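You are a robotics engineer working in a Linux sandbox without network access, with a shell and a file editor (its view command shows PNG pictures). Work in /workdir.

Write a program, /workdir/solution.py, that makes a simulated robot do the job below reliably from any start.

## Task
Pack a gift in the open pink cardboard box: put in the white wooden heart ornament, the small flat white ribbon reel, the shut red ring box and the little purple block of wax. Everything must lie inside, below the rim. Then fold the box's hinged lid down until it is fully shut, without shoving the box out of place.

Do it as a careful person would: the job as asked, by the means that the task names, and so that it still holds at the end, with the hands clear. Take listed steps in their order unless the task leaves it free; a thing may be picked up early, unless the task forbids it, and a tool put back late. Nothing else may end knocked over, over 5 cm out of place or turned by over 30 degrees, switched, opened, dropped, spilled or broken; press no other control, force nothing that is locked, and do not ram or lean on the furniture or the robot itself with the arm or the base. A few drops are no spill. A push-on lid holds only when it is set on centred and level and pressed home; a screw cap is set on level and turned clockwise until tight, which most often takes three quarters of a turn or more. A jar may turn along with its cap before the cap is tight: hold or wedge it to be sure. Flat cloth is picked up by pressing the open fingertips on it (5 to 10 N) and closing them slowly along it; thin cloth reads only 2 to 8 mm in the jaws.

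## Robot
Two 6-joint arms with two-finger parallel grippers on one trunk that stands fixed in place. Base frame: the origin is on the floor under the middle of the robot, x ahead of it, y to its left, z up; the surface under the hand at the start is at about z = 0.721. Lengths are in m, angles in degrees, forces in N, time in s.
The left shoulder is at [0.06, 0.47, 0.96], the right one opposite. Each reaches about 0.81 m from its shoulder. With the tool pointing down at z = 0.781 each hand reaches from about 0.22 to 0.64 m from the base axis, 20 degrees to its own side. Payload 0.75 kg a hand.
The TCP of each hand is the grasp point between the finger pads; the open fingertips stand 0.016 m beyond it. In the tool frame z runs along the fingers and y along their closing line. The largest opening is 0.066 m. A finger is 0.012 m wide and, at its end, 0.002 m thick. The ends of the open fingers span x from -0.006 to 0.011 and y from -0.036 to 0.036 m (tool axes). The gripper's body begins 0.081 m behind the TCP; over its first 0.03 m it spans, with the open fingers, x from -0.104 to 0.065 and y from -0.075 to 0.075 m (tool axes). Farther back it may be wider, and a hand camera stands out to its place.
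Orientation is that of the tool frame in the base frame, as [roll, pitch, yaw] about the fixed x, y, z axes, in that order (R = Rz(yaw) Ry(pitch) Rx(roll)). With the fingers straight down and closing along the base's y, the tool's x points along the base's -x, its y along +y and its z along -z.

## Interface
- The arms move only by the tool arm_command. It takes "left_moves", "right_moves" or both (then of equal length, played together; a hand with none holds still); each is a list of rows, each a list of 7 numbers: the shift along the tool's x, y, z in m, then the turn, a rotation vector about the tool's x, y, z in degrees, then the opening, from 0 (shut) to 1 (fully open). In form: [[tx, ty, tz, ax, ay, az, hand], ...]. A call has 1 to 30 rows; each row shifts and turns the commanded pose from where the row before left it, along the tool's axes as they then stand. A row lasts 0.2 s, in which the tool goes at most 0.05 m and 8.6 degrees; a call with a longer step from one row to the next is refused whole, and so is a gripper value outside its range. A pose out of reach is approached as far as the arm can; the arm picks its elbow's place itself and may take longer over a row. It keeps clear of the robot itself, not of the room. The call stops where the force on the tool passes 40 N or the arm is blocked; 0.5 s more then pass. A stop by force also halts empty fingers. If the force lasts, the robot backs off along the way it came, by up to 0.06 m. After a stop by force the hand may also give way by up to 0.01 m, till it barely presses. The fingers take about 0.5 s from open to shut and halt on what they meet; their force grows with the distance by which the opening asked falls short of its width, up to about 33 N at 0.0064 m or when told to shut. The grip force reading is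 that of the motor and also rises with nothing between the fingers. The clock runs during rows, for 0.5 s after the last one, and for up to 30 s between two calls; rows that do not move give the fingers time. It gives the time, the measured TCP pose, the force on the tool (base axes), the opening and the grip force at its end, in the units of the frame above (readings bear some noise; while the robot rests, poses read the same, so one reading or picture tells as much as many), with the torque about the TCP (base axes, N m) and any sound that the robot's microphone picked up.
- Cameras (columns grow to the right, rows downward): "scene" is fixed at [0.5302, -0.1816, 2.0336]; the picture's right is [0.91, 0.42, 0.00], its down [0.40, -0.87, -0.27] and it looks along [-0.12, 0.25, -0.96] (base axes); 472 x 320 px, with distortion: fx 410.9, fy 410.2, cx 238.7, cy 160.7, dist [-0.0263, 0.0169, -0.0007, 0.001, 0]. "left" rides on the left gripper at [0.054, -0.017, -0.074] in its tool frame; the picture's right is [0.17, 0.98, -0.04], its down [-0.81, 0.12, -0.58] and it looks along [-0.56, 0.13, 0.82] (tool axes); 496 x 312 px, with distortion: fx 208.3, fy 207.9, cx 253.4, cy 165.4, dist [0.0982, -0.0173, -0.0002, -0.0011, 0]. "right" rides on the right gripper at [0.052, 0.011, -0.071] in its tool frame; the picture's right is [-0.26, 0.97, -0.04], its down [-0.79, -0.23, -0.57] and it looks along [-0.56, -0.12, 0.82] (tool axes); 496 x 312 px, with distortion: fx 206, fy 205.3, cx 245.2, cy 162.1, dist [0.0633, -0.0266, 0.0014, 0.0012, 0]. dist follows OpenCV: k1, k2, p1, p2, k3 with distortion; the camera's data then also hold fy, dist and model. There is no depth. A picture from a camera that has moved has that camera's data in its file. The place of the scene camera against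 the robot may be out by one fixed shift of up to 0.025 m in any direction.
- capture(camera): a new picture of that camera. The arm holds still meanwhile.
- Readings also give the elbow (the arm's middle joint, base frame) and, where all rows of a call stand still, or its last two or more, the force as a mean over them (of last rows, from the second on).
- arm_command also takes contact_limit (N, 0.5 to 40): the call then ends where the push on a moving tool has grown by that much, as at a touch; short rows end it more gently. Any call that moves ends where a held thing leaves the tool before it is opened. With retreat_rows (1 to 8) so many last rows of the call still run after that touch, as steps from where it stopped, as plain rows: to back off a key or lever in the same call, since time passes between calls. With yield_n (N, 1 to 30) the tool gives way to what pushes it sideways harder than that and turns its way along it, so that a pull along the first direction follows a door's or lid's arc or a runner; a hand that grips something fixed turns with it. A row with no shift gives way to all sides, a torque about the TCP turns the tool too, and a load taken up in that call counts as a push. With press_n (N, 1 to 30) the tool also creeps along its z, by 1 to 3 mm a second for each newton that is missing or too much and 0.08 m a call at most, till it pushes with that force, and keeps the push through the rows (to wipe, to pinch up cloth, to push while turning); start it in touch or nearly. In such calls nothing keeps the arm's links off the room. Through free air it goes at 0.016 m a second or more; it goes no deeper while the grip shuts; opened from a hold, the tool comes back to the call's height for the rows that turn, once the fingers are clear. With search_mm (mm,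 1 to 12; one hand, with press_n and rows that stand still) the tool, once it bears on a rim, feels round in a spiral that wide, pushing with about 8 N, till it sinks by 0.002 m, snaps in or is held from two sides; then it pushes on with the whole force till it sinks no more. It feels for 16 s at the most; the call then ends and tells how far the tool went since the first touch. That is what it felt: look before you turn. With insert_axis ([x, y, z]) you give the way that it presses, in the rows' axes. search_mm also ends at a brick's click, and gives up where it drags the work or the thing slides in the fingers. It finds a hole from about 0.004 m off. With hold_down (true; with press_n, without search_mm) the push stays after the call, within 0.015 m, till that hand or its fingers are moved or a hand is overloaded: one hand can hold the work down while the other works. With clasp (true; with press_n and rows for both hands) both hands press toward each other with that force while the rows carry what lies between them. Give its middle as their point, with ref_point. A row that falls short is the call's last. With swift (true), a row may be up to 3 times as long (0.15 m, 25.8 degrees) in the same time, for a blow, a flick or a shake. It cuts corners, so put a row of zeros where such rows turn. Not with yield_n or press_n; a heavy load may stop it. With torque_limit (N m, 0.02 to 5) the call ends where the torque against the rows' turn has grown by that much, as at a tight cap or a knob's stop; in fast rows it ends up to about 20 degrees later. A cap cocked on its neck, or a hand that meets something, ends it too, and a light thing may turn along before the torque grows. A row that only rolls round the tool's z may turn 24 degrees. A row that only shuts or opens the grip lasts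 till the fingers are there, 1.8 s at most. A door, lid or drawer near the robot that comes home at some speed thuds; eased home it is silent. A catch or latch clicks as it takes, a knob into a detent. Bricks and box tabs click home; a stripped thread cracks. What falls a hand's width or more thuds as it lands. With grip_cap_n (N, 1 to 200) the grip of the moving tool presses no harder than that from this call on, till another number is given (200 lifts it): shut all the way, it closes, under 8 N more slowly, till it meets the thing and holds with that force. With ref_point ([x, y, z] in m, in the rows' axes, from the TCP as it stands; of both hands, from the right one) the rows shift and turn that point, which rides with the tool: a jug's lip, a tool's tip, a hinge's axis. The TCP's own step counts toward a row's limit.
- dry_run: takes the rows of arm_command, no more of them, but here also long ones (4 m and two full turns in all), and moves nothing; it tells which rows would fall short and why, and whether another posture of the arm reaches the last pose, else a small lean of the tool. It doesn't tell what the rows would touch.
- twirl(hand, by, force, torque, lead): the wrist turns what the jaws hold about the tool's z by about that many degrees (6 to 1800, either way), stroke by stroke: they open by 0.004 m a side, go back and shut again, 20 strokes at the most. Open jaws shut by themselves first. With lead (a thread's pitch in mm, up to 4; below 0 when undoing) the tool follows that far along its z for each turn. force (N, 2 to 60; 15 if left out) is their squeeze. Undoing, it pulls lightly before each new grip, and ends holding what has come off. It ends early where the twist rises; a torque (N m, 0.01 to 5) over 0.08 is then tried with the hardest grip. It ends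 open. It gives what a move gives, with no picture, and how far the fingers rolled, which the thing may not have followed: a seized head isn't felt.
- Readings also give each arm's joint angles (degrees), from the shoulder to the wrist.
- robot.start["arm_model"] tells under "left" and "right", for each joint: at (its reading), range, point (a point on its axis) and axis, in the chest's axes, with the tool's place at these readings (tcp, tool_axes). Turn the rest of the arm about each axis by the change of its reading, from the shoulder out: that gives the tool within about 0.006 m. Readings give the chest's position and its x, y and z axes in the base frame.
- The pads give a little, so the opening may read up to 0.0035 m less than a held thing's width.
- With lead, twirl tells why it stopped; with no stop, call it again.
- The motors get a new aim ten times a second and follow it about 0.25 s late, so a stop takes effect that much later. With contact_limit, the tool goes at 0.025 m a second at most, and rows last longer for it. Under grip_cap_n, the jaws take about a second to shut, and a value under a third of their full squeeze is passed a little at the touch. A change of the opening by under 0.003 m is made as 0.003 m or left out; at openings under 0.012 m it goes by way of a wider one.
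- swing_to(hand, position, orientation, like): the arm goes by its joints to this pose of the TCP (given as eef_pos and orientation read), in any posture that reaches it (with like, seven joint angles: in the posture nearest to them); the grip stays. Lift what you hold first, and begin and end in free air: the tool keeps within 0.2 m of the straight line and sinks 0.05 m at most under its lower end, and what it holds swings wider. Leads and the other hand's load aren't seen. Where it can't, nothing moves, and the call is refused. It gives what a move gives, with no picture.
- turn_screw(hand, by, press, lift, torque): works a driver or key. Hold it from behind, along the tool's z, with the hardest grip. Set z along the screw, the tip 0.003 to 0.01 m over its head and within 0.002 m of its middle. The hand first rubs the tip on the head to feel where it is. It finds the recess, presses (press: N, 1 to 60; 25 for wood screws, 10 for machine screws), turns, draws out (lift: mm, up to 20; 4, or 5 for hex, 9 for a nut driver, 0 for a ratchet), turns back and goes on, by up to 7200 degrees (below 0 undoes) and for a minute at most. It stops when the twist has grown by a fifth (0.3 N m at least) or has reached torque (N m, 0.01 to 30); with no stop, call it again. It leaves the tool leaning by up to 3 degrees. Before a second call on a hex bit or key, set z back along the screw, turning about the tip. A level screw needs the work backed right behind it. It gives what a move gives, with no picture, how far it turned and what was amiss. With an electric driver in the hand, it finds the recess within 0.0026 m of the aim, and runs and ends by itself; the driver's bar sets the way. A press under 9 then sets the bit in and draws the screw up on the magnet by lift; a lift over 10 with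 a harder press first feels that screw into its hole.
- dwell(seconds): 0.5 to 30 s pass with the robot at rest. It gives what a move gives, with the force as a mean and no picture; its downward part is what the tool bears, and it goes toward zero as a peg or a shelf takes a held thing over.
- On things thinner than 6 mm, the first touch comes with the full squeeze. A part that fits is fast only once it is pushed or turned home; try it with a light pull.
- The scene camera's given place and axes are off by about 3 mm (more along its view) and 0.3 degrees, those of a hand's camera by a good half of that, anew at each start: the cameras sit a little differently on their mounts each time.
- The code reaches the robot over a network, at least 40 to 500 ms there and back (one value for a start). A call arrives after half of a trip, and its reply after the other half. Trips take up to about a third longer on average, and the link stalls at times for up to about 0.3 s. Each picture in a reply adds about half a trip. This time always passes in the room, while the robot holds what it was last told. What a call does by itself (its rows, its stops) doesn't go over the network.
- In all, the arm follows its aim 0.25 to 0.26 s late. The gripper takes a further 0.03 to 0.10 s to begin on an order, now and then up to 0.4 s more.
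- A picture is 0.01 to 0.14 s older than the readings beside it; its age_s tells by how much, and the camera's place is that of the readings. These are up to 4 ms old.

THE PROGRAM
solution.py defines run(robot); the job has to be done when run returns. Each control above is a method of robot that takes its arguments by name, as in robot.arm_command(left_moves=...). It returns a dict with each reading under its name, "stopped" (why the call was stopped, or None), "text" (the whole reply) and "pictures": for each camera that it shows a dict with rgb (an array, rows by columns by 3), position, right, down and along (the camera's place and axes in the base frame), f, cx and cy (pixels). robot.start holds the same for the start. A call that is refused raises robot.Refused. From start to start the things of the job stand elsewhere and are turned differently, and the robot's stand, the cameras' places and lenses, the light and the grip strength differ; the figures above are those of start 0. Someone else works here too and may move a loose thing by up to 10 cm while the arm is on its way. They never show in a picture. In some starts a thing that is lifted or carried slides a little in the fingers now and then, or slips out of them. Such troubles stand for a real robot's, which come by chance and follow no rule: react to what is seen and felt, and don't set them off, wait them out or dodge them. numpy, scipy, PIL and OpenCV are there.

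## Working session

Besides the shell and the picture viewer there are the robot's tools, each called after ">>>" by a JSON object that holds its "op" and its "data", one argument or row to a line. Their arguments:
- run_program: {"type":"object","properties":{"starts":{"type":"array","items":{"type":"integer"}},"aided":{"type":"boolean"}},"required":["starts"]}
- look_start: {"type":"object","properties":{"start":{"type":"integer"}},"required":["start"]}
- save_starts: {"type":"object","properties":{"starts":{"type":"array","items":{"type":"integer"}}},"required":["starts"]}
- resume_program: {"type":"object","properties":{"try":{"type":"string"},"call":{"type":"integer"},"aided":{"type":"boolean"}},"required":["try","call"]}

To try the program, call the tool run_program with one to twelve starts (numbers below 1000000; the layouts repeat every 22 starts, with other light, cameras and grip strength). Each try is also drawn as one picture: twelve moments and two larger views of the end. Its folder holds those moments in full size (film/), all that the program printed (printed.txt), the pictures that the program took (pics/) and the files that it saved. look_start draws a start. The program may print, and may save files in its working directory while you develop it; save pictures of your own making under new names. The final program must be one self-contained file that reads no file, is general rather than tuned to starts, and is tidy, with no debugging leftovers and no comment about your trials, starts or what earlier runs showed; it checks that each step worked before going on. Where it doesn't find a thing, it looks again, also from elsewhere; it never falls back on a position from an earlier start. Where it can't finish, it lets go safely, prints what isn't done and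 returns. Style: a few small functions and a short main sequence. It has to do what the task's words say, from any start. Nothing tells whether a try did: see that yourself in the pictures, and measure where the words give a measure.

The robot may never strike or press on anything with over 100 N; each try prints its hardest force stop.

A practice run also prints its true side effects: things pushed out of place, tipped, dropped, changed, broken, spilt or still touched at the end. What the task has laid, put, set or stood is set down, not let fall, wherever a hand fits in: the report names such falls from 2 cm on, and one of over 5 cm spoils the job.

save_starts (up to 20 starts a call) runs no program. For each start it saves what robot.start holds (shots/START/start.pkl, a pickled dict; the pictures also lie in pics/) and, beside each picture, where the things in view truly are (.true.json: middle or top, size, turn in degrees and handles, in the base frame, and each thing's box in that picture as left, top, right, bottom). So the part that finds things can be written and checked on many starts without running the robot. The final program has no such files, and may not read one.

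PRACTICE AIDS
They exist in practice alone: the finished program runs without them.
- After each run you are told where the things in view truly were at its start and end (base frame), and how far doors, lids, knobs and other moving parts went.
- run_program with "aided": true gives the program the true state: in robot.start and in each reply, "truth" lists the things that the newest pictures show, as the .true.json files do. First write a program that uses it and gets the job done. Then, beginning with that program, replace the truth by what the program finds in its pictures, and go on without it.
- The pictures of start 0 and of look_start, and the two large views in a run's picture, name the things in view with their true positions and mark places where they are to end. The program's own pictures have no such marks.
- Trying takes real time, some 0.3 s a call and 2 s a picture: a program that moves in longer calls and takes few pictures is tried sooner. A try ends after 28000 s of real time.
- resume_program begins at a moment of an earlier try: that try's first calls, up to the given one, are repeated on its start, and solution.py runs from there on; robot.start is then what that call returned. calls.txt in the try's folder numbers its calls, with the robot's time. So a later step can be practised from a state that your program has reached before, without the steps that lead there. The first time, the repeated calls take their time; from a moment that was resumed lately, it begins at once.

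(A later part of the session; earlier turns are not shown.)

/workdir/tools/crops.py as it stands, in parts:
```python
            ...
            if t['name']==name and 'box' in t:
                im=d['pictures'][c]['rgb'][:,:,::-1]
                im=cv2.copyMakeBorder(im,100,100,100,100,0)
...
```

View /workdir/view/a.png

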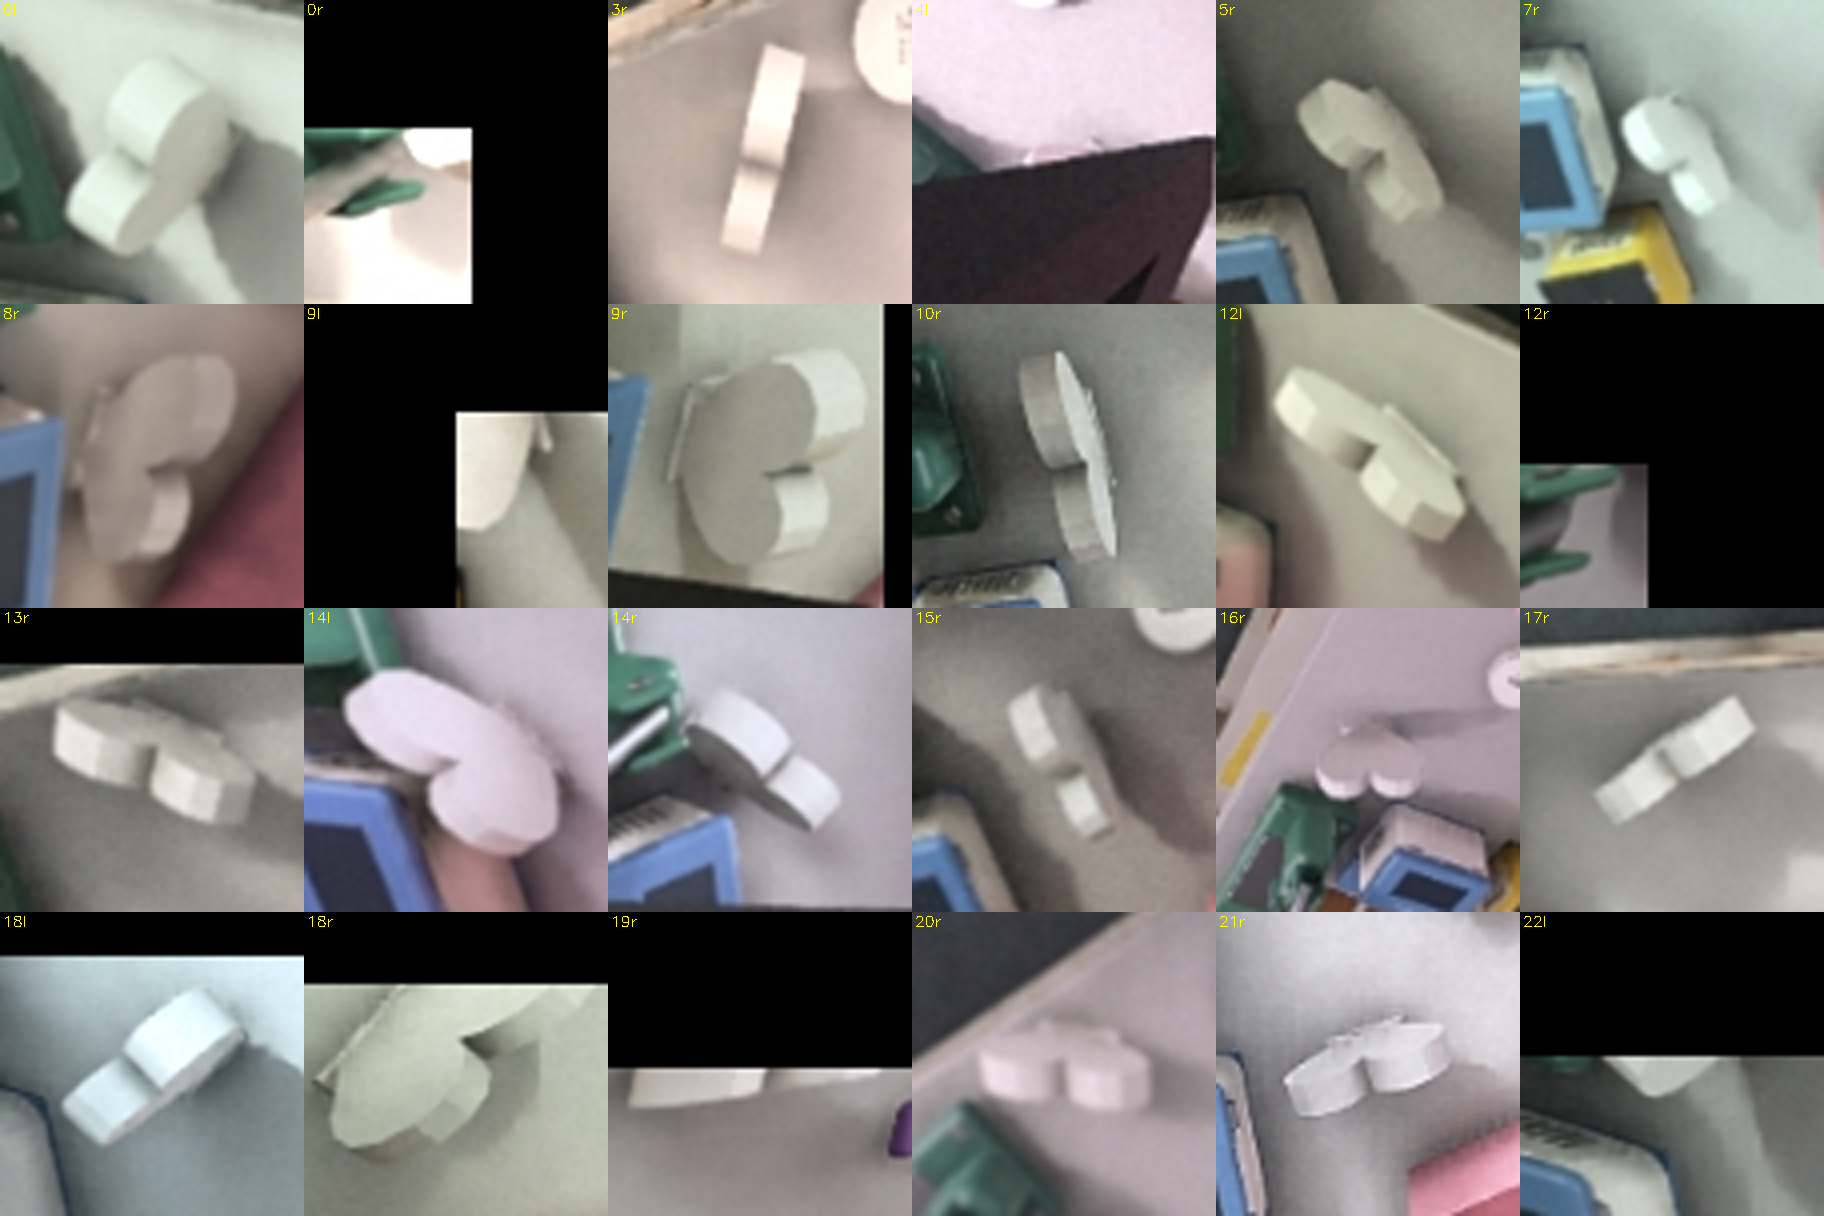

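View /workdir/view/b.png

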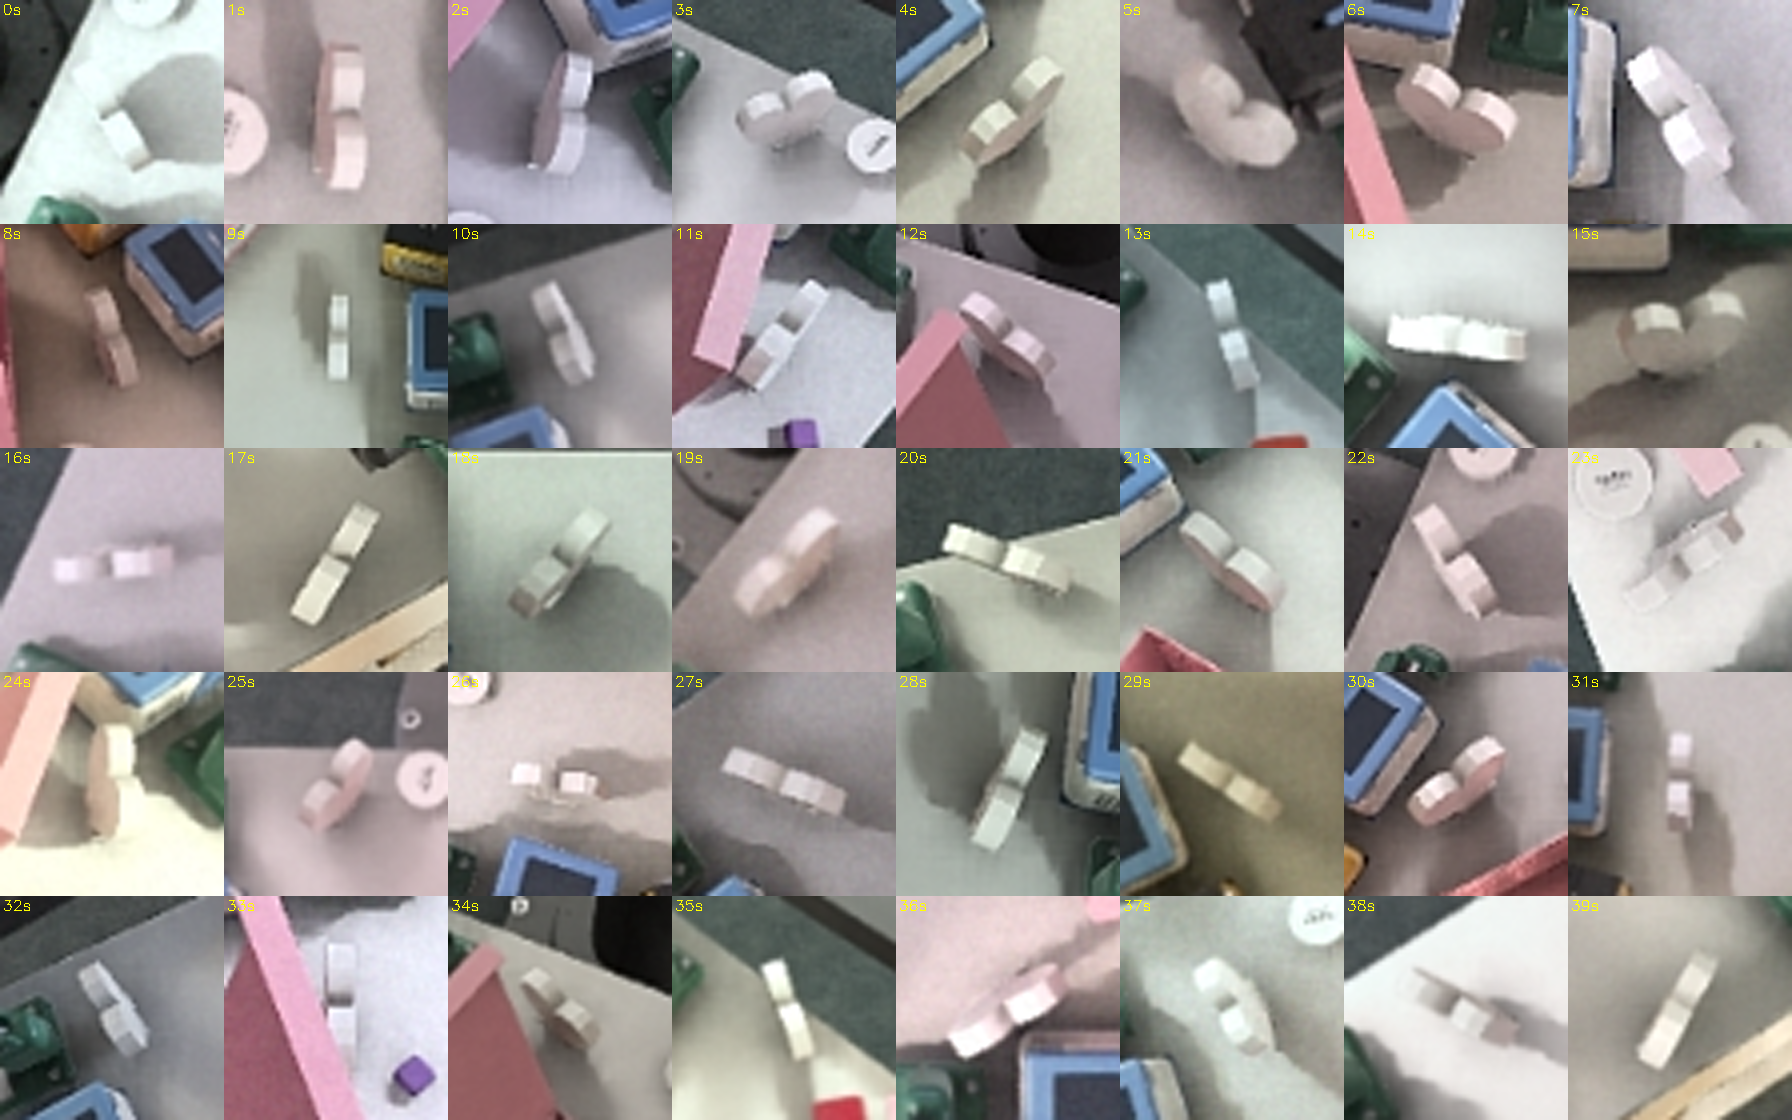

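```bash
cd /workdir; cat > tools/common.py <<'E'
import json,pickle,numpy as np,cv2
def load(s):
    d=pickle.load(open(f'/workdir/shots/{s}/start.pkl','rb'))
    return d
def truth(s,cams=('scene','left','right')):
    th={}
    for c in cams:
        for t in json.load(open(f'/workdir/shots/{s}/pics/000_{c}.true.json'))['things']:
            th.setdefault(t['name'],t)
    return th
def layout(s):
    th=truth(s%22)
    if s%22+22<40:
        for k,v in truth(s%22+22).items(): th.setdefault(k,v)
    return th
def proj(p,P):
    R=np.array([p['right'],p['down'],p['along']])
    q=(np.asarray(P,float)-p['position'])@R.T
    x=q[...,0]/q[...,2];y=q[...,1]/q[...,2]
    k1,k2,p1,p2,k3=p['dist'];r2=x*x+y*y
    d=1+k1*r2+k2*r2*r2+k3*r2**3
    return np.stack([p['f']*(x*d+2*p1*x*y+p2*(r2+2*x*x))+p['cx'],p['fy']*(y*d+p1*(r2+2*y*y)+2*p2*x*y)+p['cy']],-1)
E
cat > /tmp/a.py <<'E'
import sys; sys.path.insert(0,'/workdir/tools')
from common import *
import matplotlib
E
python3 /tmp/a.py; pip list 2>/dev/null | head -40
cat > /tmp/a.py <<'E'
import sys; sys.path.insert(0,'/workdir/tools')
from common import *
SH={'L':np.array([.06,.47]),'R':np.array([.06,-.47])}
M=np.full((4*420,6*330,3),255,np.uint8)
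for s in range(22):
    th=layout(s); line=f'{s:2d} '
    ox,oy=(s%6)*330,(s//6)*420
    def px(p): return (int(ox+165-p[1]*300),int(oy+360-p[0]*300))
    for k,v in SH.items():
        cv2.circle(M,px(v),4,(0,0,0),-1)
        a=np.linspace(-1.57,1.57,60)
        for r in (0.6,0.7):
            for t in a:
                p=v+r*np.array([np.cos(t),np.sin(t)])
                if abs(p[1])<.54: cv2.circle(M,px(p),1,(150,150,150),-1)
    for n,col in [('heart ornament',(0,150,0)),('ribbon reel',(200,100,0)),('ring box',(0,0,255)),('wax melt',(200,0,150)),('shoe box',(180,100,255))]:
        t=th[n];c=np.array(t['centre'][:2]);y=np.radians(t['yaw']);R=np.array([[np.cos(y),-np.sin(y)],[np.sin(y),np.cos(y)]])
        cs=[c+R@(np.array(t['size'][:2])*k/2) for k in [(1,1),(1,-1),(-1,-1),(-1,1)]]
        cv2.polylines(M,[np.array([px(q) for q in cs])],True,col,2)
        line+=f"{n[:5]} L{np.linalg.norm(c-SH['L']):.2f} R{np.linalg.norm(c-SH['R']):.2f} | "
    l=th['shoe box lid'];h=np.array(l['handles'][0]);ax=np.array(l['axis'])
    cv2.line(M,px(h-ax*.09),px(h+ax*.09),(0,0,0),3)
    if 'punch lever' in th:
        p=th['punch lever'];cv2.line(M,px(p['pivot']),px(p['handles'][0]),(0,100,100),3)
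    cv2.putText(M,str(s),(ox+5,oy+60),0,0.8,(0,0,0),2)
    print(line)
cv2.imwrite('/workdir/view/a.png',M[40:])
print('camera errors')
for s in range(0,40):
    d=load(s);line=f'{s:2d} '
    for c in ['scene','left','right']:
        th=truth(s,[c]);e=[]
        for n in ['wax melt','ribbon reel']:
            if n in th and 'box' in th[n]:
                b=th[n]['box'];uv=np.array([(b[0]+b[2])/2,(b[1]+b[3])/2]);e.append(np.round(uv-proj(d['pictures'][c],th[n]['centre']),1).tolist())
        line+=f'{c} {e} '
    print(line)
E
python3 /tmp/a.py
```

```text
 0 heart L0.58 R0.50 | ribbo L0.47 R0.58 | ring  L0.42 R0.81 | wax m L0.31 R0.79 | shoe  L0.65 R0.88 | 
 1 heart L0.88 R0.69 | ribbo L0.81 R0.64 | ring  L0.65 R0.60 | wax m L0.49 R0.73 | shoe  L0.68 R0.84 | 
 2 heart L0.87 R0.65 | ribbo L0.77 R0.57 | ring  L0.64 R0.60 | wax m L0.57 R0.60 | shoe  L0.61 R0.81 | 
 3 heart L0.72 R0.36 | ribbo L0.63 R0.41 | ring  L0.53 R0.54 | wax m L0.40 R0.65 | shoe  L0.67 R0.71 | 
 4 heart L0.63 R0.73 | ribbo L0.55 R0.61 | ring  L0.47 R0.63 | wax m L0.33 R0.69 | shoe  L0.40 R0.93 | 
 5 heart L0.81 R0.36 | ribbo L0.75 R0.48 | ring  L0.63 R0.44 | wax m L0.50 R0.60 | shoe  L0.63 R0.67 | 
 6 heart L0.92 R0.69 | ribbo L0.56 R0.61 | ring  L0.65 R0.56 | wax m L0.83 R0.61 | shoe  L0.63 R0.82 | 
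 7 heart L0.84 R0.46 | ribbo L0.48 R0.63 | ring  L0.58 R0.53 | wax m L0.64 R0.43 | shoe  L0.70 R0.68 | 
 8 heart L0.76 R0.46 | ribbo L0.64 R0.47 | ring  L0.47 R0.74 | wax m L0.38 R0.70 | shoe  L0.70 R0.64 | 
 9 heart L0.67 R0.57 | ribbo L0.48 R0.58 | ring  L0.37 R0.71 | wax m L0.32 R0.78 | shoe  L0.65 R0.88 | 
10 heart L0.83 R0.28 | ribbo L0.67 R0.39 | ring  L0.53 R0.49 | wax m L0.43 R0.65 | shoe  L0.81 R0.63 | 
11 heart L0.89 R0.64 | ribbo L0.54 R0.63 | ring  L0.67 R0.55 | wax m L0.87 R0.57 | shoe  L0.68 R0.79 | 
12 heart L0.60 R0.51 | ribbo L0.48 R0.64 | ring  L0.40 R0.71 | wax m L0.37 R0.79 | shoe  L0.67 R0.77 | 
13 heart L0.74 R0.31 | ribbo L0.53 R0.58 | ring  L0.66 R0.42 | wax m L0.57 R0.49 | shoe  L0.78 R0.64 | 
14 heart L0.76 R0.43 | ribbo L0.60 R0.50 | ring  L0.48 R0.57 | wax m L0.39 R0.65 | shoe  L0.50 R0.73 | 
15 heart L0.83 R0.41 | ribbo L0.72 R0.42 | ring  L0.64 R0.49 | wax m L0.51 R0.61 | shoe  L0.77 R0.68 | 
16 heart L0.92 R0.62 | ribbo L0.80 R0.67 | ring  L0.71 R0.51 | wax m L0.60 R0.53 | shoe  L0.62 R0.72 | 
17 heart L0.75 R0.31 | ribbo L0.64 R0.42 | ring  L0.59 R0.52 | wax m L0.41 R0.67 | shoe  L0.68 R0.66 | 
18 heart L0.65 R0.49 | ribbo L0.41 R0.69 | ring  L0.36 R0.77 | wax m L0.46 R0.83 | shoe  L0.67 R0.79 | 
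19 heart L0.72 R0.37 | ribbo L0.57 R0.51 | ring  L0.47 R0.60 | wax m L0.64 R0.48 | shoe  L0.74 R0.67 | 
20 heart L0.84 R0.31 | ribbo L0.73 R0.39 | ring  L0.47 R0.63 | wax m L0.58 R0.49 | shoe  L0.68 R0.71 | 
21 heart L0.75 R0.42 | ribbo L0.48 R0.61 | ring  L0.64 R0.41 | wax m L0.56 R0.50 | shoe  L0.68 R0.63 | 
camera errors
 0 scene [[3.2, -3.2], [3.2, -2.8]] left [[-8.1, -1.8], [-10.7, -1.3]] right [] 
 1 scene [[1.0, 2.8], [2.6, 3.5]] left [[5.9, 13.4]] right [[14.2, -4.6]] 
 2 scene [[-0.0, -0.2], [0.3, -0.6]] left [[0.4, 8.7]] right [[-42.4, 26.4]] 
 3 scene [[-1.7, -1.8], [-2.0, -1.5]] left [[5.8, 16.4]] right [[4.0, -0.3]] 
 4 scene [[2.9, 0.9], [2.0, 1.6]] left [[10.1, 6.6]] right [] 
 5 scene [[-3.0, -1.2], [-2.4, -1.8]] left [[20.0, 6.0]] right [[6.0, 10.8], [2.7, 4.8]] 
 6 scene [[2.0, 1.1], [1.6, 2.1]] left [[4.6, -6.5]] right [[-25.0, -9.8]] 
 7 scene [[2.8, -1.8], [3.3, -2.0]] left [[42.7, 18.9]] right [[-2.6, 2.3], [-2.1, -0.9]] 
 8 scene [[1.0, 1.1], [0.7, 1.5]] left [] right [[-23.4, 12.4]] 
 9 scene [[0.5, 2.1], [0.7, 2.0]] left [] right [] 
10 scene [[-1.6, -3.2], [-2.0, -2.3]] left [[-9.3, 34.6]] right [[-14.7, 10.4], [-5.7, 7.4]] 
11 scene [[-1.9, -2.1], [-2.6, -2.1]] left [[-9.9, -6.6]] right [] 
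12 scene [[2.3, -1.5], [1.9, -1.8]] left [[-6.8, 5.7], [-5.2, 1.8]] right [] 
13 scene [[-2.8, -2.0], [-2.4, -2.3]] left [[-0.9, -19.8]] right [[5.3, -11.6], [8.0, -12.7]] 
14 scene [[-0.3, 0.2], [-1.8, 1.3]] left [[9.1, 10.5], [16.3, 13.1]] right [[-37.5, 32.2]] 
15 scene [[-2.9, 0.7], [-2.6, 0.3]] left [] right [[-5.9, -8.0]] 
16 scene [[1.7, -2.1], [1.7, -2.3]] left [[-11.7, 20.8]] right [[-6.0, 3.8], [-4.0, 2.2]] 
17 scene [[-3.1, -3.9], [-2.6, -4.0]] left [[-20.9, 8.3]] right [[-16.1, 12.6], [-7.5, 14.0]] 
18 scene [[-2.7, -1.2], [-3.2, -1.7]] left [[1.2, -2.8], [3.3, -5.2]] right [] 
19 scene [[-0.8, -0.1], [-0.9, -0.5]] left [] right [[7.2, -4.9], [2.9, 6.7]] 
20 scene [[3.3, -4.1], [3.1, -4.6]] left [] right [[-7.7, 2.8], [-6.1, -4.7]] 
21 scene [[-1.4, -3.7], [-1.4, -4.6]] left [[13.4, 14.3]] right [[-7.4, 8.4], [-9.8, 9.0]] 
22 scene [[-0.9, -0.1], [-1.5, 0.7]] left [[-7.2, -3.4], [-8.4, 9.4]] right [] 
23 scene [[4.5, -3.0], [4.3, -2.7]] left [[28.1, 3.0], [44.7, -10.7]] right [] 
24 scene [[0.6, -3.5], [0.1, -4.0]] left [[0.1, 8.9]] right [[-66.1, 36.0]] 
25 scene [[0.6, -0.6], [0.7, -0.9]] left [[8.0, 11.8]] right [[-5.9, 24.3]] 
26 scene [[-2.4, -1.9], [-2.7, -1.8]] left [[13.7, 12.7]] right [] 
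27 scene [[-0.7, -5.0], [-0.4, -4.4]] left [] right [[-17.2, 24.8], [-10.2, 13.6]] 
28 scene [[2.0, 0.5], [1.0, -0.2]] left [[4.5, -5.6]] right [[0.0, -7.1]] 
29 scene [[3.0, -1.9], [2.8, -2.0]] left [] right [] 
30 scene [[-0.0, 3.5], [-1.2, 2.4]] left [] right [[-19.7, 13.4], [-11.6, 7.5]] 
31 scene [[0.6, 2.0], [0.8, 1.9]] left [[-6.8, -9.9], [-10.6, -4.6]] right [] 
32 scene [[-1.4, -3.0], [-2.0, -2.4]] left [[-2.3, 41.3]] right [[-14.0, 8.7], [-5.8, 5.6]] 
33 scene [[-3.8, -4.3], [-4.2, -3.0]] left [[-9.2, -7.9]] right [[-10.1, -5.1]] 
34 scene [[0.2, -3.2], [0.3, -3.1]] left [[-7.5, 6.9], [-7.2, 3.1]] right [] 
35 scene [[1.6, 0.6], [1.4, 1.1]] left [] right [] 
36 scene [[1.9, 2.1], [2.8, 2.2]] left [[8.5, 9.9], [13.1, 12.6]] right [[-40.5, 23.0]] 
37 scene [[0.4, -1.7], [0.1, -2.1]] left [] right [[-3.8, -12.9], [-5.0, -9.0]] 
38 scene [[-2.2, -0.2], [-3.4, 0.1]] left [[-15.0, 16.2], [-19.0, 20.6]] right [[-6.0, 2.6], [-4.3, 1.2]] 
39 scene [[-3.1, -1.4], [-2.7, -1.6]] left [[-25.0, 1.7]] right [[-38.5, 8.4]] Traceback (most recent call last):
  File "/tmp/a.py", line 3, in <module>
    import matplotlib
ModuleNotFoundError: No module named 'matplotlib'
```

View /workdir/view/a.png

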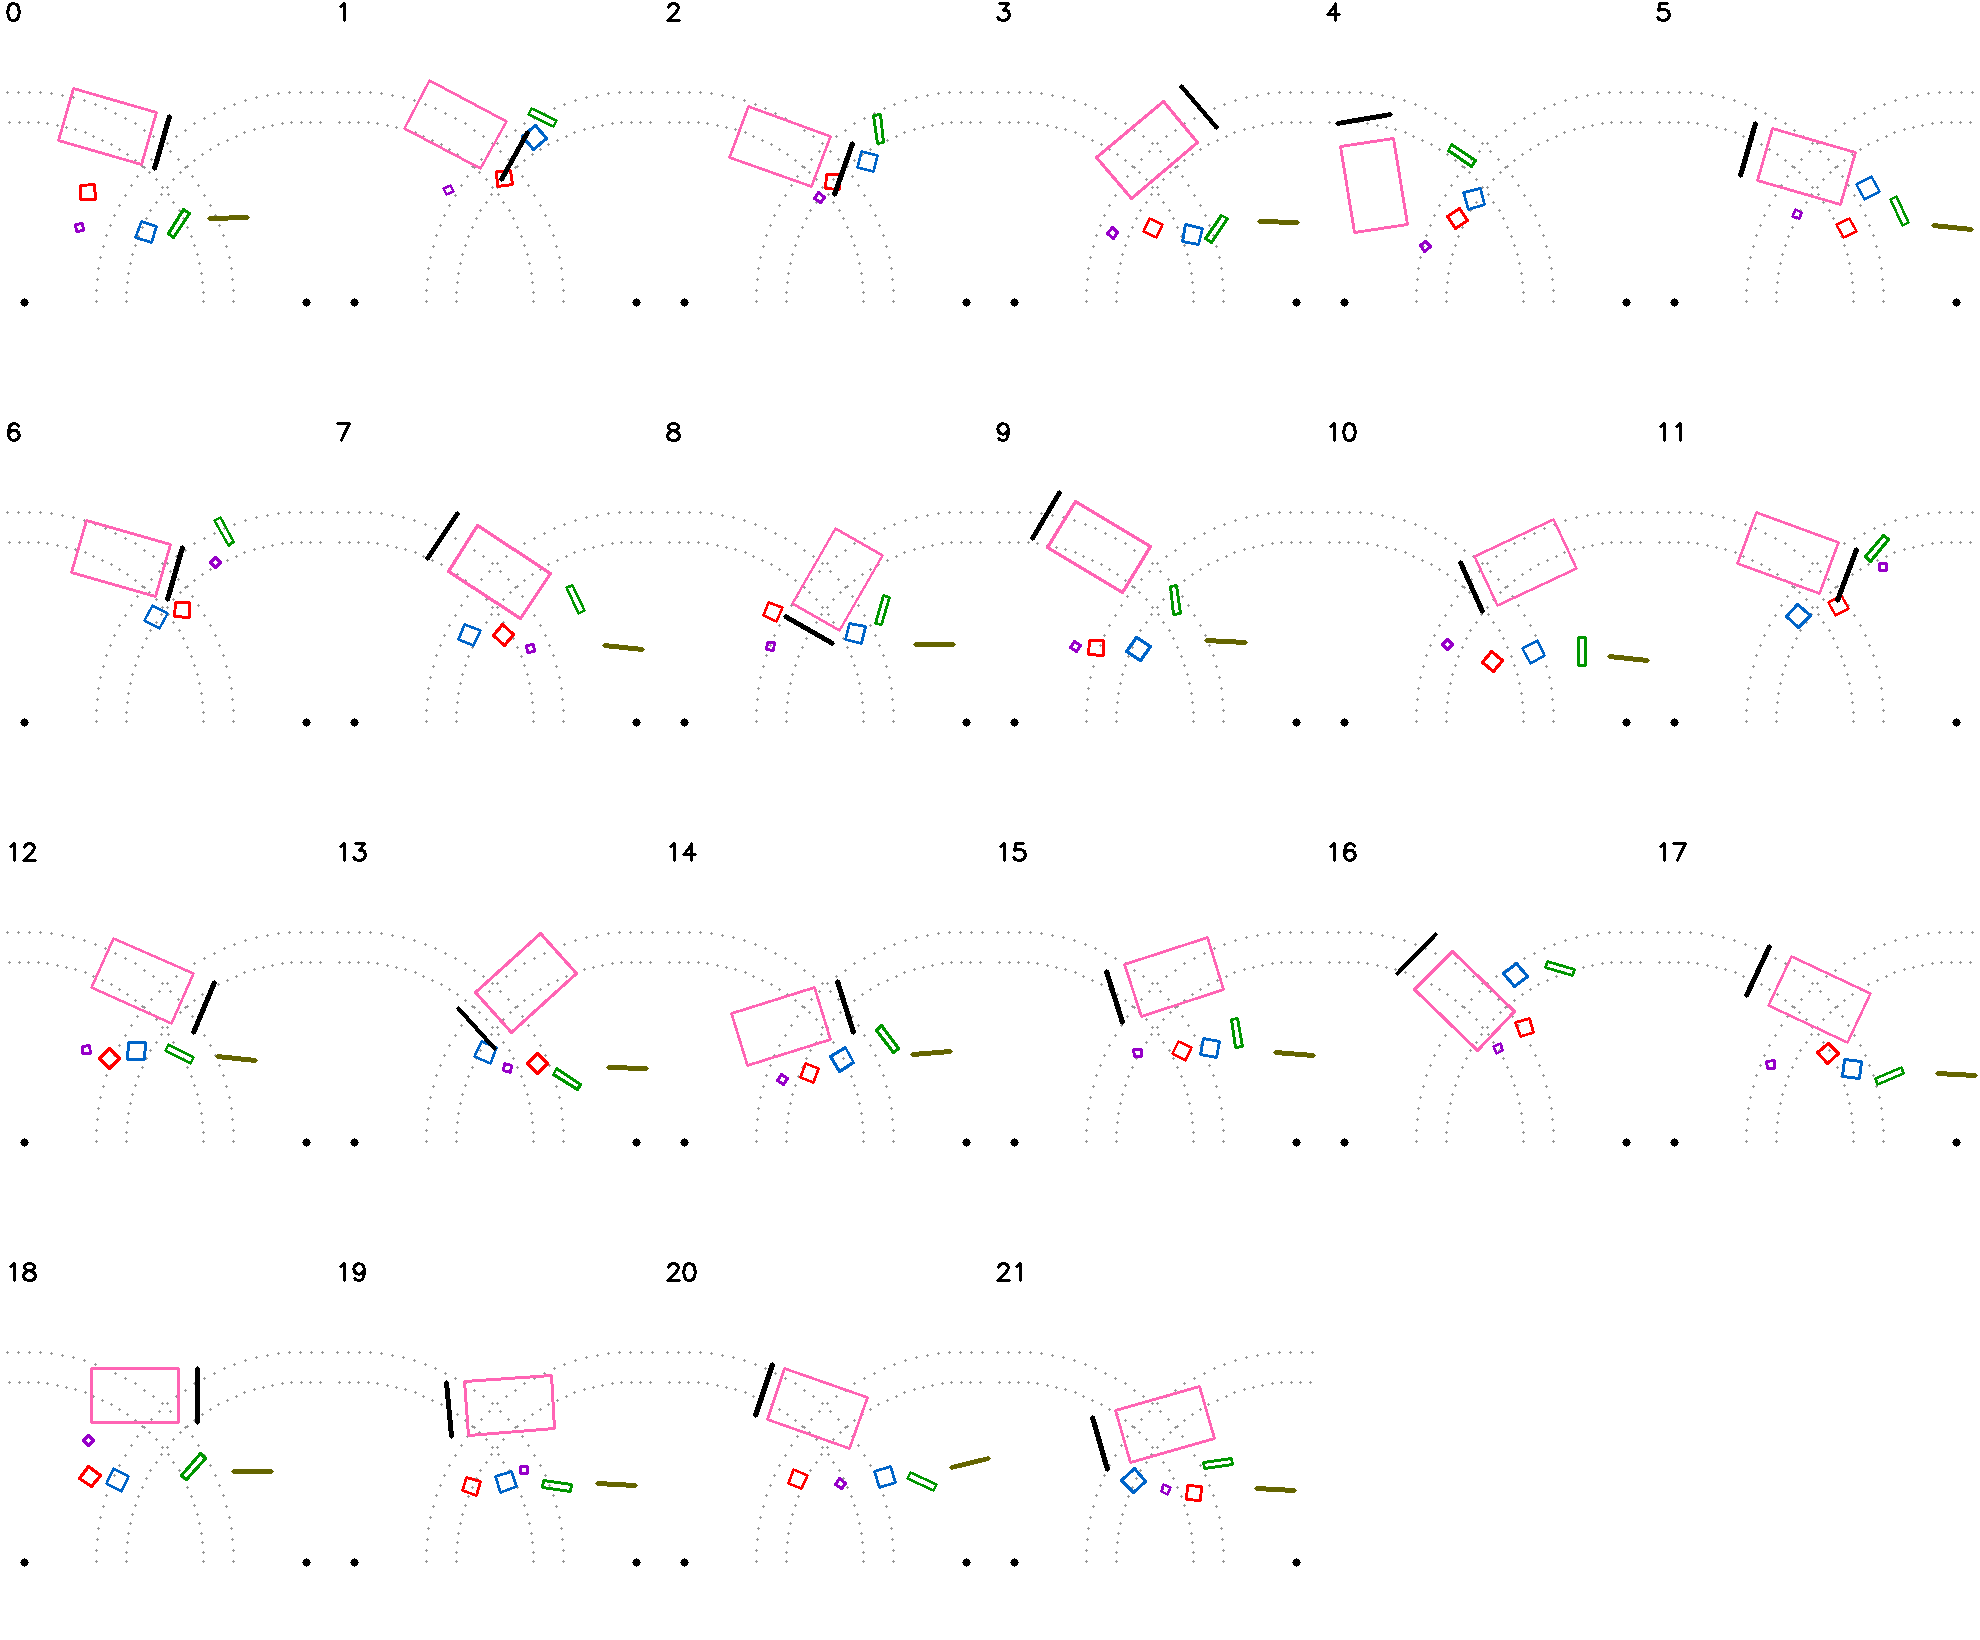

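```bash
cd /workdir; mkdir -p exp; cat > exp/base.py <<'E'
import numpy as np, pickle, cv2, time
from scipy.spatial.transform import Rotation as Rot
np.set_printoptions(precision=4,suppress=True,linewidth=200)
LOG=[]
def eul(R): return Rot.from_matrix(R).as_euler('xyz',degrees=True)
def rv(v): return Rot.from_rotvec(np.radians(v)).as_matrix()
def down(yaw=0,tilt=0,az=0):
    R=rv([0,0,yaw])@np.diag([-1.,1,-1])
    return rv(tilt*np.array([np.sin(np.radians(az)),-np.cos(np.radians(az)),0]))@R
class Arm:
    def __init__(s,robot,side):
        s.robot=robot;s.side=side;s.read(robot.start);s.cp=s.p.copy();s.cR=s.R.copy();s.grip=1.0
    def read(s,r):
        s.r=r;s.p=np.array(r[s.side+'_eef_pos']);s.R=Rot.from_euler('xyz',r[s.side+'_orientation'],degrees=True).as_matrix()
        s.q=np.array(r[s.side+'_joint angles']);s.F=np.array(r[s.side+'_force']);s.w=r[s.side+'_grip_width']
    def rows(s,p,R,step=0.045,turn=8,grip=None,base=None):
        p0,R0=base or (s.cp,s.cR)
        g=s.grip if grip is None else grip
        w=Rot.from_matrix(R0.T@R).as_rotvec()
        n=int(max(1,np.ceil(np.linalg.norm(p-p0)/step),np.ceil(np.degrees(np.linalg.norm(w))/turn)))
        out=[];Rc=R0
        for i in range(n):
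            out.append([*(Rc.T@(p-p0)/n),*np.degrees(w/n),g]);Rc=Rc@Rot.from_rotvec(w/n).as_matrix()
        return [[float(x) for x in r] for r in out]
    def go(s,p,R=None,step=0.045,grip=None,tag='',meas=False,**kw):
        p=np.array(p,float);R=s.cR if R is None else R
        rows=s.rows(p,R,step,grip=grip,base=(s.p,s.R) if meas else None)
        if grip is not None: s.grip=grip
        for i in range(0,len(rows),30):
            r=s.robot.arm_command(**{s.side+'_moves':rows[i:i+30]},**kw);s.read(r)
            if r['stopped']: break
        s.cp,s.cR=p,R
        print(f"{tag} t={r['t']:.1f} {s.side} cmd",p,'err mm',np.round((s.p-p)*1e3,1),'rot',np.round(np.degrees(Rot.from_matrix(s.R@R.T).as_rotvec()),1),'F',s.F,'w',s.w,'q',s.q,'stop',r['stopped'],list(r.get('pictures',{})))
        return r
def snap(robot,cam,tag=''):
    r=robot.capture(camera=cam);LOG.append((tag,cam,r));return r
def save():
    pickle.dump(LOG,open('log.pkl','wb'))
E
cat > exp/e1.py <<'E'
def run(robot):
    L=Arm(robot,'left');R=Arm(robot,'right')
    print([a for a in dir(robot) if not a.startswith('_')])
    r=R.go([0.3,-0.47,1.25]);print(r['text']);print(r.keys())
    for i in range(3): R.go([0.3,-0.47,1.25])
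    r=robot.dry_run(right_moves=[[-0.6,0,0,0,0,0,1]]);print(r)
    R.go([0.45,-0.3,1.35],down(0,60,30))
    for i in range(2): R.go(R.cp)
    az=35
    for g in (1.0,0.0):
      for roll in ([0,45,90,135] if g else [135,90,0,-90]):
        R.go([0.58,-0.1,1.45],rv([0,0,az])@down(0,90,0)@rv([0,0,roll]),grip=g)
        robot.dwell(seconds=0.5)
        r=snap(robot,'scene',f'{g}_{roll}')
        r=snap(robot,'right',f'{g}_{roll}')
    print(r['text']);print(r.keys())
    save()
E
cat exp/base.py exp/e1.py > solution.py
```

```text
(no output)
```

>>> {"op": "run_program", "data": {
  "starts": [0],
  "aided": true
}}

```text
start 0: the program ran to its end; ended at 50 s after 40 calls; force stops 0; side effects: none; picture: runs/003_start0/film.png
truly, at the start (base frame, m): heart ornament middle [0.322, -0.046, 0.763], turned -33.0 degrees; shoe box middle [0.645, 0.192, 0.769], turned 164.0 degrees; ribbon reel middle [0.294, 0.062, 0.728], turned 72.0 degrees; ring box middle [0.426, 0.257, 0.731], turned 92.0 degrees; wax melt middle [0.308, 0.285, 0.728], turned -173.0 degrees; shoe box lid middle [0.599, 0.032, 0.967], turned to 98.0 degrees (shut 0.0, open 105.0); punch lever middle [0.34, -0.246, 0.919], turned to -0.0 degrees (shut 0.0, open 35.0); punch ram middle [0.339, -0.197, 0.81], slid to -0.0 (shut 0.0, open 0.016)
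truly, at the end (base frame, m): heart ornament middle [0.322, -0.046, 0.763], turned -33.0 degrees; shoe box middle [0.645, 0.192, 0.769], turned 164.0 degrees; ribbon reel middle [0.294, 0.062, 0.728], turned 72.0 degrees; ring box middle [0.426, 0.257, 0.731], turned 92.0 degrees; wax melt middle [0.308, 0.285, 0.728], turned -173.0 degrees; shoe box lid middle [0.599, 0.032, 0.967], turned to 98.0 degrees (shut 0.0, open 105.0)
truly, parts that move: shoe box lid turns from 0 (shut) to 105 (open) degrees: 98 at the start, 98 to 98 on the way, 98 at the end; punch lever turns from 0 (shut) to 35 (open) degrees: -0 at the start, -0 to -0 on the way, -0 at the end; punch ram slides from 0 (shut) to 16 (open) mm: -0 at the start, -0 to -0 on the way, -0 at the end
721, 0.741]}, {'name': 'wax melt', 'centre': [0.308, 0.285, 0.728], 'size': [0.024, 0.024, 0.014], 'yaw': -173.0, 'tilt': 0, 'foot_top_z': [0.721, 0.735]}, {'name': 'shoe box lid', 'centre': [0.599, 0.032, 0.967], 'handles': [[0.593, 0.01, 1.104]], 'moves': 'turns', 'axis': [0.96, -0.27, 0.0], 'pivot': [0.605, 0.053, 0.817], 'now': 98.0, 'shut_open': [0.0, 105.0]}, {'name': 'punch lever', 'centre': [0.34, -0.246, 0.919], 'handles': [[0.341, -0.274, 0.948]], 'moves': 'turns', 'axis': [1.0, 0.03, 0.0], 'pivot': [0.337, -0.147, 0.83], 'now': -0.0, 'shut_open': [0.0, 35.0]}], 'pictures': {}}
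 t=7.7 right cmd [ 0.45 -0.3   1.35] err mm [-3.1  0.9 -4.4] rot [-0.2 -0.3  0.2] F [ 1.5 -1.8  9. ] w 0.0661 q [19.6 -9.1  0.  62.3  9.8 67.4 20.6] stop None []
 t=8.9 right cmd [ 0.45 -0.3   1.35] err mm [-2.3  1.6 -5.6] rot [-0.2 -0.3  0.2] F [ 2.8 -1.2  8.7] w 0.0661 q [19.7 -9.1  0.  62.6  9.6 67.1 20.7] stop None []
 t=10.0 right cmd [ 0.45 -0.3   1.35] err mm [-2.3  1.6 -5.6] rot [-0.2 -0.3  0.2] F [ 3.  -1.1  7.9] w 0.0661 q [19.7 -9.1  0.  62.6  9.6 67.1 20.7] stop None []
 t=12.1 right cmd [ 0.58 -0.1   1.45] err mm [-45.7 -63.5 -43.2] rot [ 2.9 13.7 -4.4] F [-5.3 -4.2 -3.9] w 0.0661 q [33.6 24.8  0.  13.9 -2.4 61.2 11.5] stop None []
 t=17.0 right cmd [ 0.58 -0.1   1.45] err mm [-43.5 -62.5 -46.7] rot [ 2.3 13.7 -4.4] F [-5.3 -2.3 -5.6] w 0.0661 q [33.6 24.7  0.  14.9 -2.3 60.7 55.9] stop None []
 t=21.6 right cmd [ 0.58 -0.1   1.45] err mm [-37.4 -59.5 -56.7] rot [ 1.7 14.4 -4.6] F [10.1  7.7  9.4] w 0.0661 q [ 33.5  24.    0.   18.2  -2.4  59.  100.9] stop None []
 t=26.3 right cmd [ 0.58 -0.1   1.45] err mm [-43.4 -62.1 -47.5] rot [ 1.9 13.7 -4.1] F [-5.  -2.6 -7.1] w 0.0661 q [ 33.5  24.3   0.   15.9  -2.   60.2 145.4] stop None []
 t=30.4 right cmd [ 0.58 -0.1   1.45] err mm [-40.  -60.  -53.1] rot [ 1.9 14.2 -4.1] F [-3.1 -0.6 -7.4] w 0.0 q [ 33.4  24.3   0.   17.   -1.8  59.6 145.5] stop None []
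 t=35.3 right cmd [ 0.58 -0.1   1.45] err mm [-34.5 -58.6 -61.2] rot [ 1.7 14.9 -4.3] F [ 2.4  0.3 -5.1] w 0.0 q [ 33.3  23.9   0.   19.3  -1.9  58.4 100.8] stop None []
 t=41.2 right cmd [ 0.58 -0.1   1.45] err mm [-45.5 -66.4 -41.9] rot [ 2.9 13.5 -4.5] F [-5.5 -5.2 -4.3] w 0.0 q [33.3 24.4  0.  14.5 -2.3 60.9 11.2] stop None []
 t=47.1 right cmd [ 0.58 -0.1   1.45] err mm [-34.8 -58.4 -59.8] rot [ 1.9 14.9 -4.5] F [12.5  8.7  8.8] w 0.0 q [ 33.3  24.6   0.   17.7  -2.2  59.2 -78.7] stop None []
taken
dict_keys(['stopped', 'text', 'taken', 'truth', 'pictures'])
```

```bash
cd /workdir; ls runs/003_start0 runs/003_start0/*/ | head -60; cut -c1-420 runs/003_start0/printed.txt | head -34; head -5 runs/003_start0/calls.txt | cut -c1-300
```

```text
runs/003_start0:
calls.txt
film
film.png
log.pkl
pics
printed.txt
solution.py

runs/003_start0/film/:
00_0s.png
01_5s.png
02_12s.png
03_19s.png
04_23s.png
05_28s.png
06_32s.png
07_37s.png
08_43s.png
09_49s.png
10_49s.png
11_50s.png

runs/003_start0/pics/:
000_left.json
000_left.png
000_right.json
000_right.png
000_scene.json
000_scene.png
013_scene.json
013_scene.png
014_right.json
014_right.png
017_scene.json
017_scene.png
018_right.json
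018_right.png
021_scene.json
021_scene.png
022_right.json
022_right.png
025_scene.json
025_scene.png
026_right.json
026_right.png
029_scene.json
029_scene.png
030_right.json
030_right.png
033_scene.json
033_scene.png
034_right.json
034_right.png
038_scene.json
038_scene.png
039_right.json
039_right.png
043_scene.json
043_scene.png
['Refused', 'start']
 t=1.3 right cmd [ 0.3  -0.47  1.25] err mm [ -3.1  -1.6 -10.7] rot [-0.  -0.4 -0. ] F [ -8.7   1.5 -13.7] w 0.0661 q [ -0.5 -12.7   0.   67.4   0.1 125.3  -0.3] stop None []
t: 1.3
left_eef_pos: [0.2758, 0.2234, 1.2038]
left_orientation: [179.5, -0.2, -180.0]
left_force: [3.1, -1.8, 5.3]
left_ft_torque: [0.2, 0.28, -0.06]
left_grip_width: 0.0661
left_grasp_force: 0.1
left_joint angles: [48.9, 1.3, 0.0, 59.8, -0.2, 119.4, 48.8]
left_elbow: [0.104, 0.4201, 1.259]
right_eef_pos: [0.2969, -0.4716, 1.2393]
right_orientation: [179.9, 0.0, 179.9]
right_force: [-8.7, 1.5, -13.7]
right_ft_torque: [-0.12, -0.33, -0.12]
right_grip_width: 0.0661
right_grasp_force: 0.0
right_joint angles: [-0.5, -12.7, 0.0, 67.4, 0.1, 125.3, -0.3]
right_elbow: [0.052, -0.47, 1.2659]
right hand out of reach, approached as far as the arm can: row 3 (row 3: joint 5 at its end (1 is at the shoulder); short by 0.009 m and 0.0 degrees)
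right joints allow a turn about the tool's z of: [170.0, -170.0]
chest position: [0.0001, 0.0, 0.9598]
chest axes: [[1.0, 0.0, 0.0], [0.0, 1.0, 0.0], [0.0, 0.0, 1.0]]
dict_keys(['stopped', 'text', 't', 'left_eef_pos', 'left_orientation', 'left_force', 'left_ft_torque', 'left_grip_width', 'left_grasp_force', 'left_joint angles', 'left_elbow', 'right_eef_pos', 'right_orientation', 'right_force', 'right_ft_torque', 'right_grip_width', 'right_grasp_force', 'right_joint angles', 'right_elbow', 'right hand out of reach, approached as far as the arm can', "right joints allow a turn about
 t=2.4 right cmd [ 0.3  -0.47  1.25] err mm [-3.1 -1.7 -9.5] rot [-0.  -0.5 -0. ] F [ -9.4   0.8 -13.6] w 0.0661 q [ -0.5 -12.6   0.   67.1   0.1 125.5  -0.3] stop None []
 t=3.5 right cmd [ 0.3  -0.47  1.25] err mm [-3.1 -1.7 -9.5] rot [-0.  -0.5 -0. ] F [ -9.3   0.2 -15.5] w 0.0661 q [ -0.5 -12.6   0.   67.1   0.1 125.5  -0.3] stop None []
 t=4.7 right cmd [ 0.3  -0.47  1.25] err mm [-3.1 -1.7 -9.5] rot [-0.  -0.5 -0. ] F [ -9.1   1.4 -14.3] w 0.0661 q [ -0.5 -12.6   0.   67.1   0.1 125.5  -0.3] stop None []
{'stopped': None, 'text': 'right hand would fall short: row 1 (row 1: joint 5 at its end (1 is at the shoulder); short by 0.56 m and 0.0 degrees; no clear posture reaches the last pose from here)', 'right hand would fall short': 'row 1 (row 1: joint 5 at its end (1 is at the shoulder); short by 0.56 m and 0.0 degrees; no clear posture reaches the last pose from here)', 'truth': [{'name': 'heart ornament', 'centre': [
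 t=7.7 right cmd [ 0.45 -0.3   1.35] err mm [-3.1  0.9 -4.4] rot [-0.2 -0.3  0.2] F [ 1.5 -1.8  9. ] w 0.0661 q [19.6 -9.1  0.  62.3  9.8 67.4 20.6] stop None []
 t=8.9 right cmd [ 0.45 -0.3   1.35] err mm [-2.3  1.6 -5.6] rot [-0.2 -0.3  0.2] F [ 2.8 -1.2  8.7] w 0.0661 q [19.7 -9.1  0.  62.6  9.6 67.1 20.7] stop None []
 t=10.0 right cmd [ 0.45 -0.3   1.35] err mm [-2.3  1.6 -5.6] rot [-0.2 -0.3  0.2] F [ 3.  -1.1  7.9] w 0.0661 q [19.7 -9.1  0.  62.6  9.6 67.1 20.7] stop None []
 t=12.1 right cmd [ 0.58 -0.1   1.45] err mm [-45.7 -63.5 -43.2] rot [ 2.9 13.7 -4.4] F [-5.3 -4.2 -3.9] w 0.0661 q [33.6 24.8  0.  13.9 -2.4 61.2 11.5] stop None []
 t=17.0 right cmd [ 0.58 -0.1   1.45] err mm [-43.5 -62.5 -46.7] rot [ 2.3 13.7 -4.4] F [-5.3 -2.3 -5.6] w 0.0661 q [33.6 24.7  0.  14.9 -2.3 60.7 55.9] stop None []
 t=21.6 right cmd [ 0.58 -0.1   1.45] err mm [-37.4 -59.5 -56.7] rot [ 1.7 14.4 -4.6] F [10.1  7.7  9.4] w 0.0661 q [ 33.5  24.    0.   18.2  -2.4  59.  100.9] stop None []
1 1.3 s arm_command
2 2.4 s arm_command
3 3.5 s arm_command
4 4.7 s arm_command
5 5.0 s dry_run
```

```bash
cd /workdir; cat > /tmp/a.py <<'E'
import sys; sys.path.insert(0,'/workdir/tools')
from common import *
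import glob
fs=sorted(glob.glob('runs/003_start0/pics/0[1-9]*_scene.png'))
ims=[cv2.imread(f) for f in fs]
ims=[(255*(i/255.)**0.55).astype(np.uint8) for i in ims]
M=np.vstack([np.hstack(ims[:4]),np.hstack(ims[4:8])])
cv2.imwrite('view/a.png',M)
E
python3 /tmp/a.py
```

```text
(no output)
```

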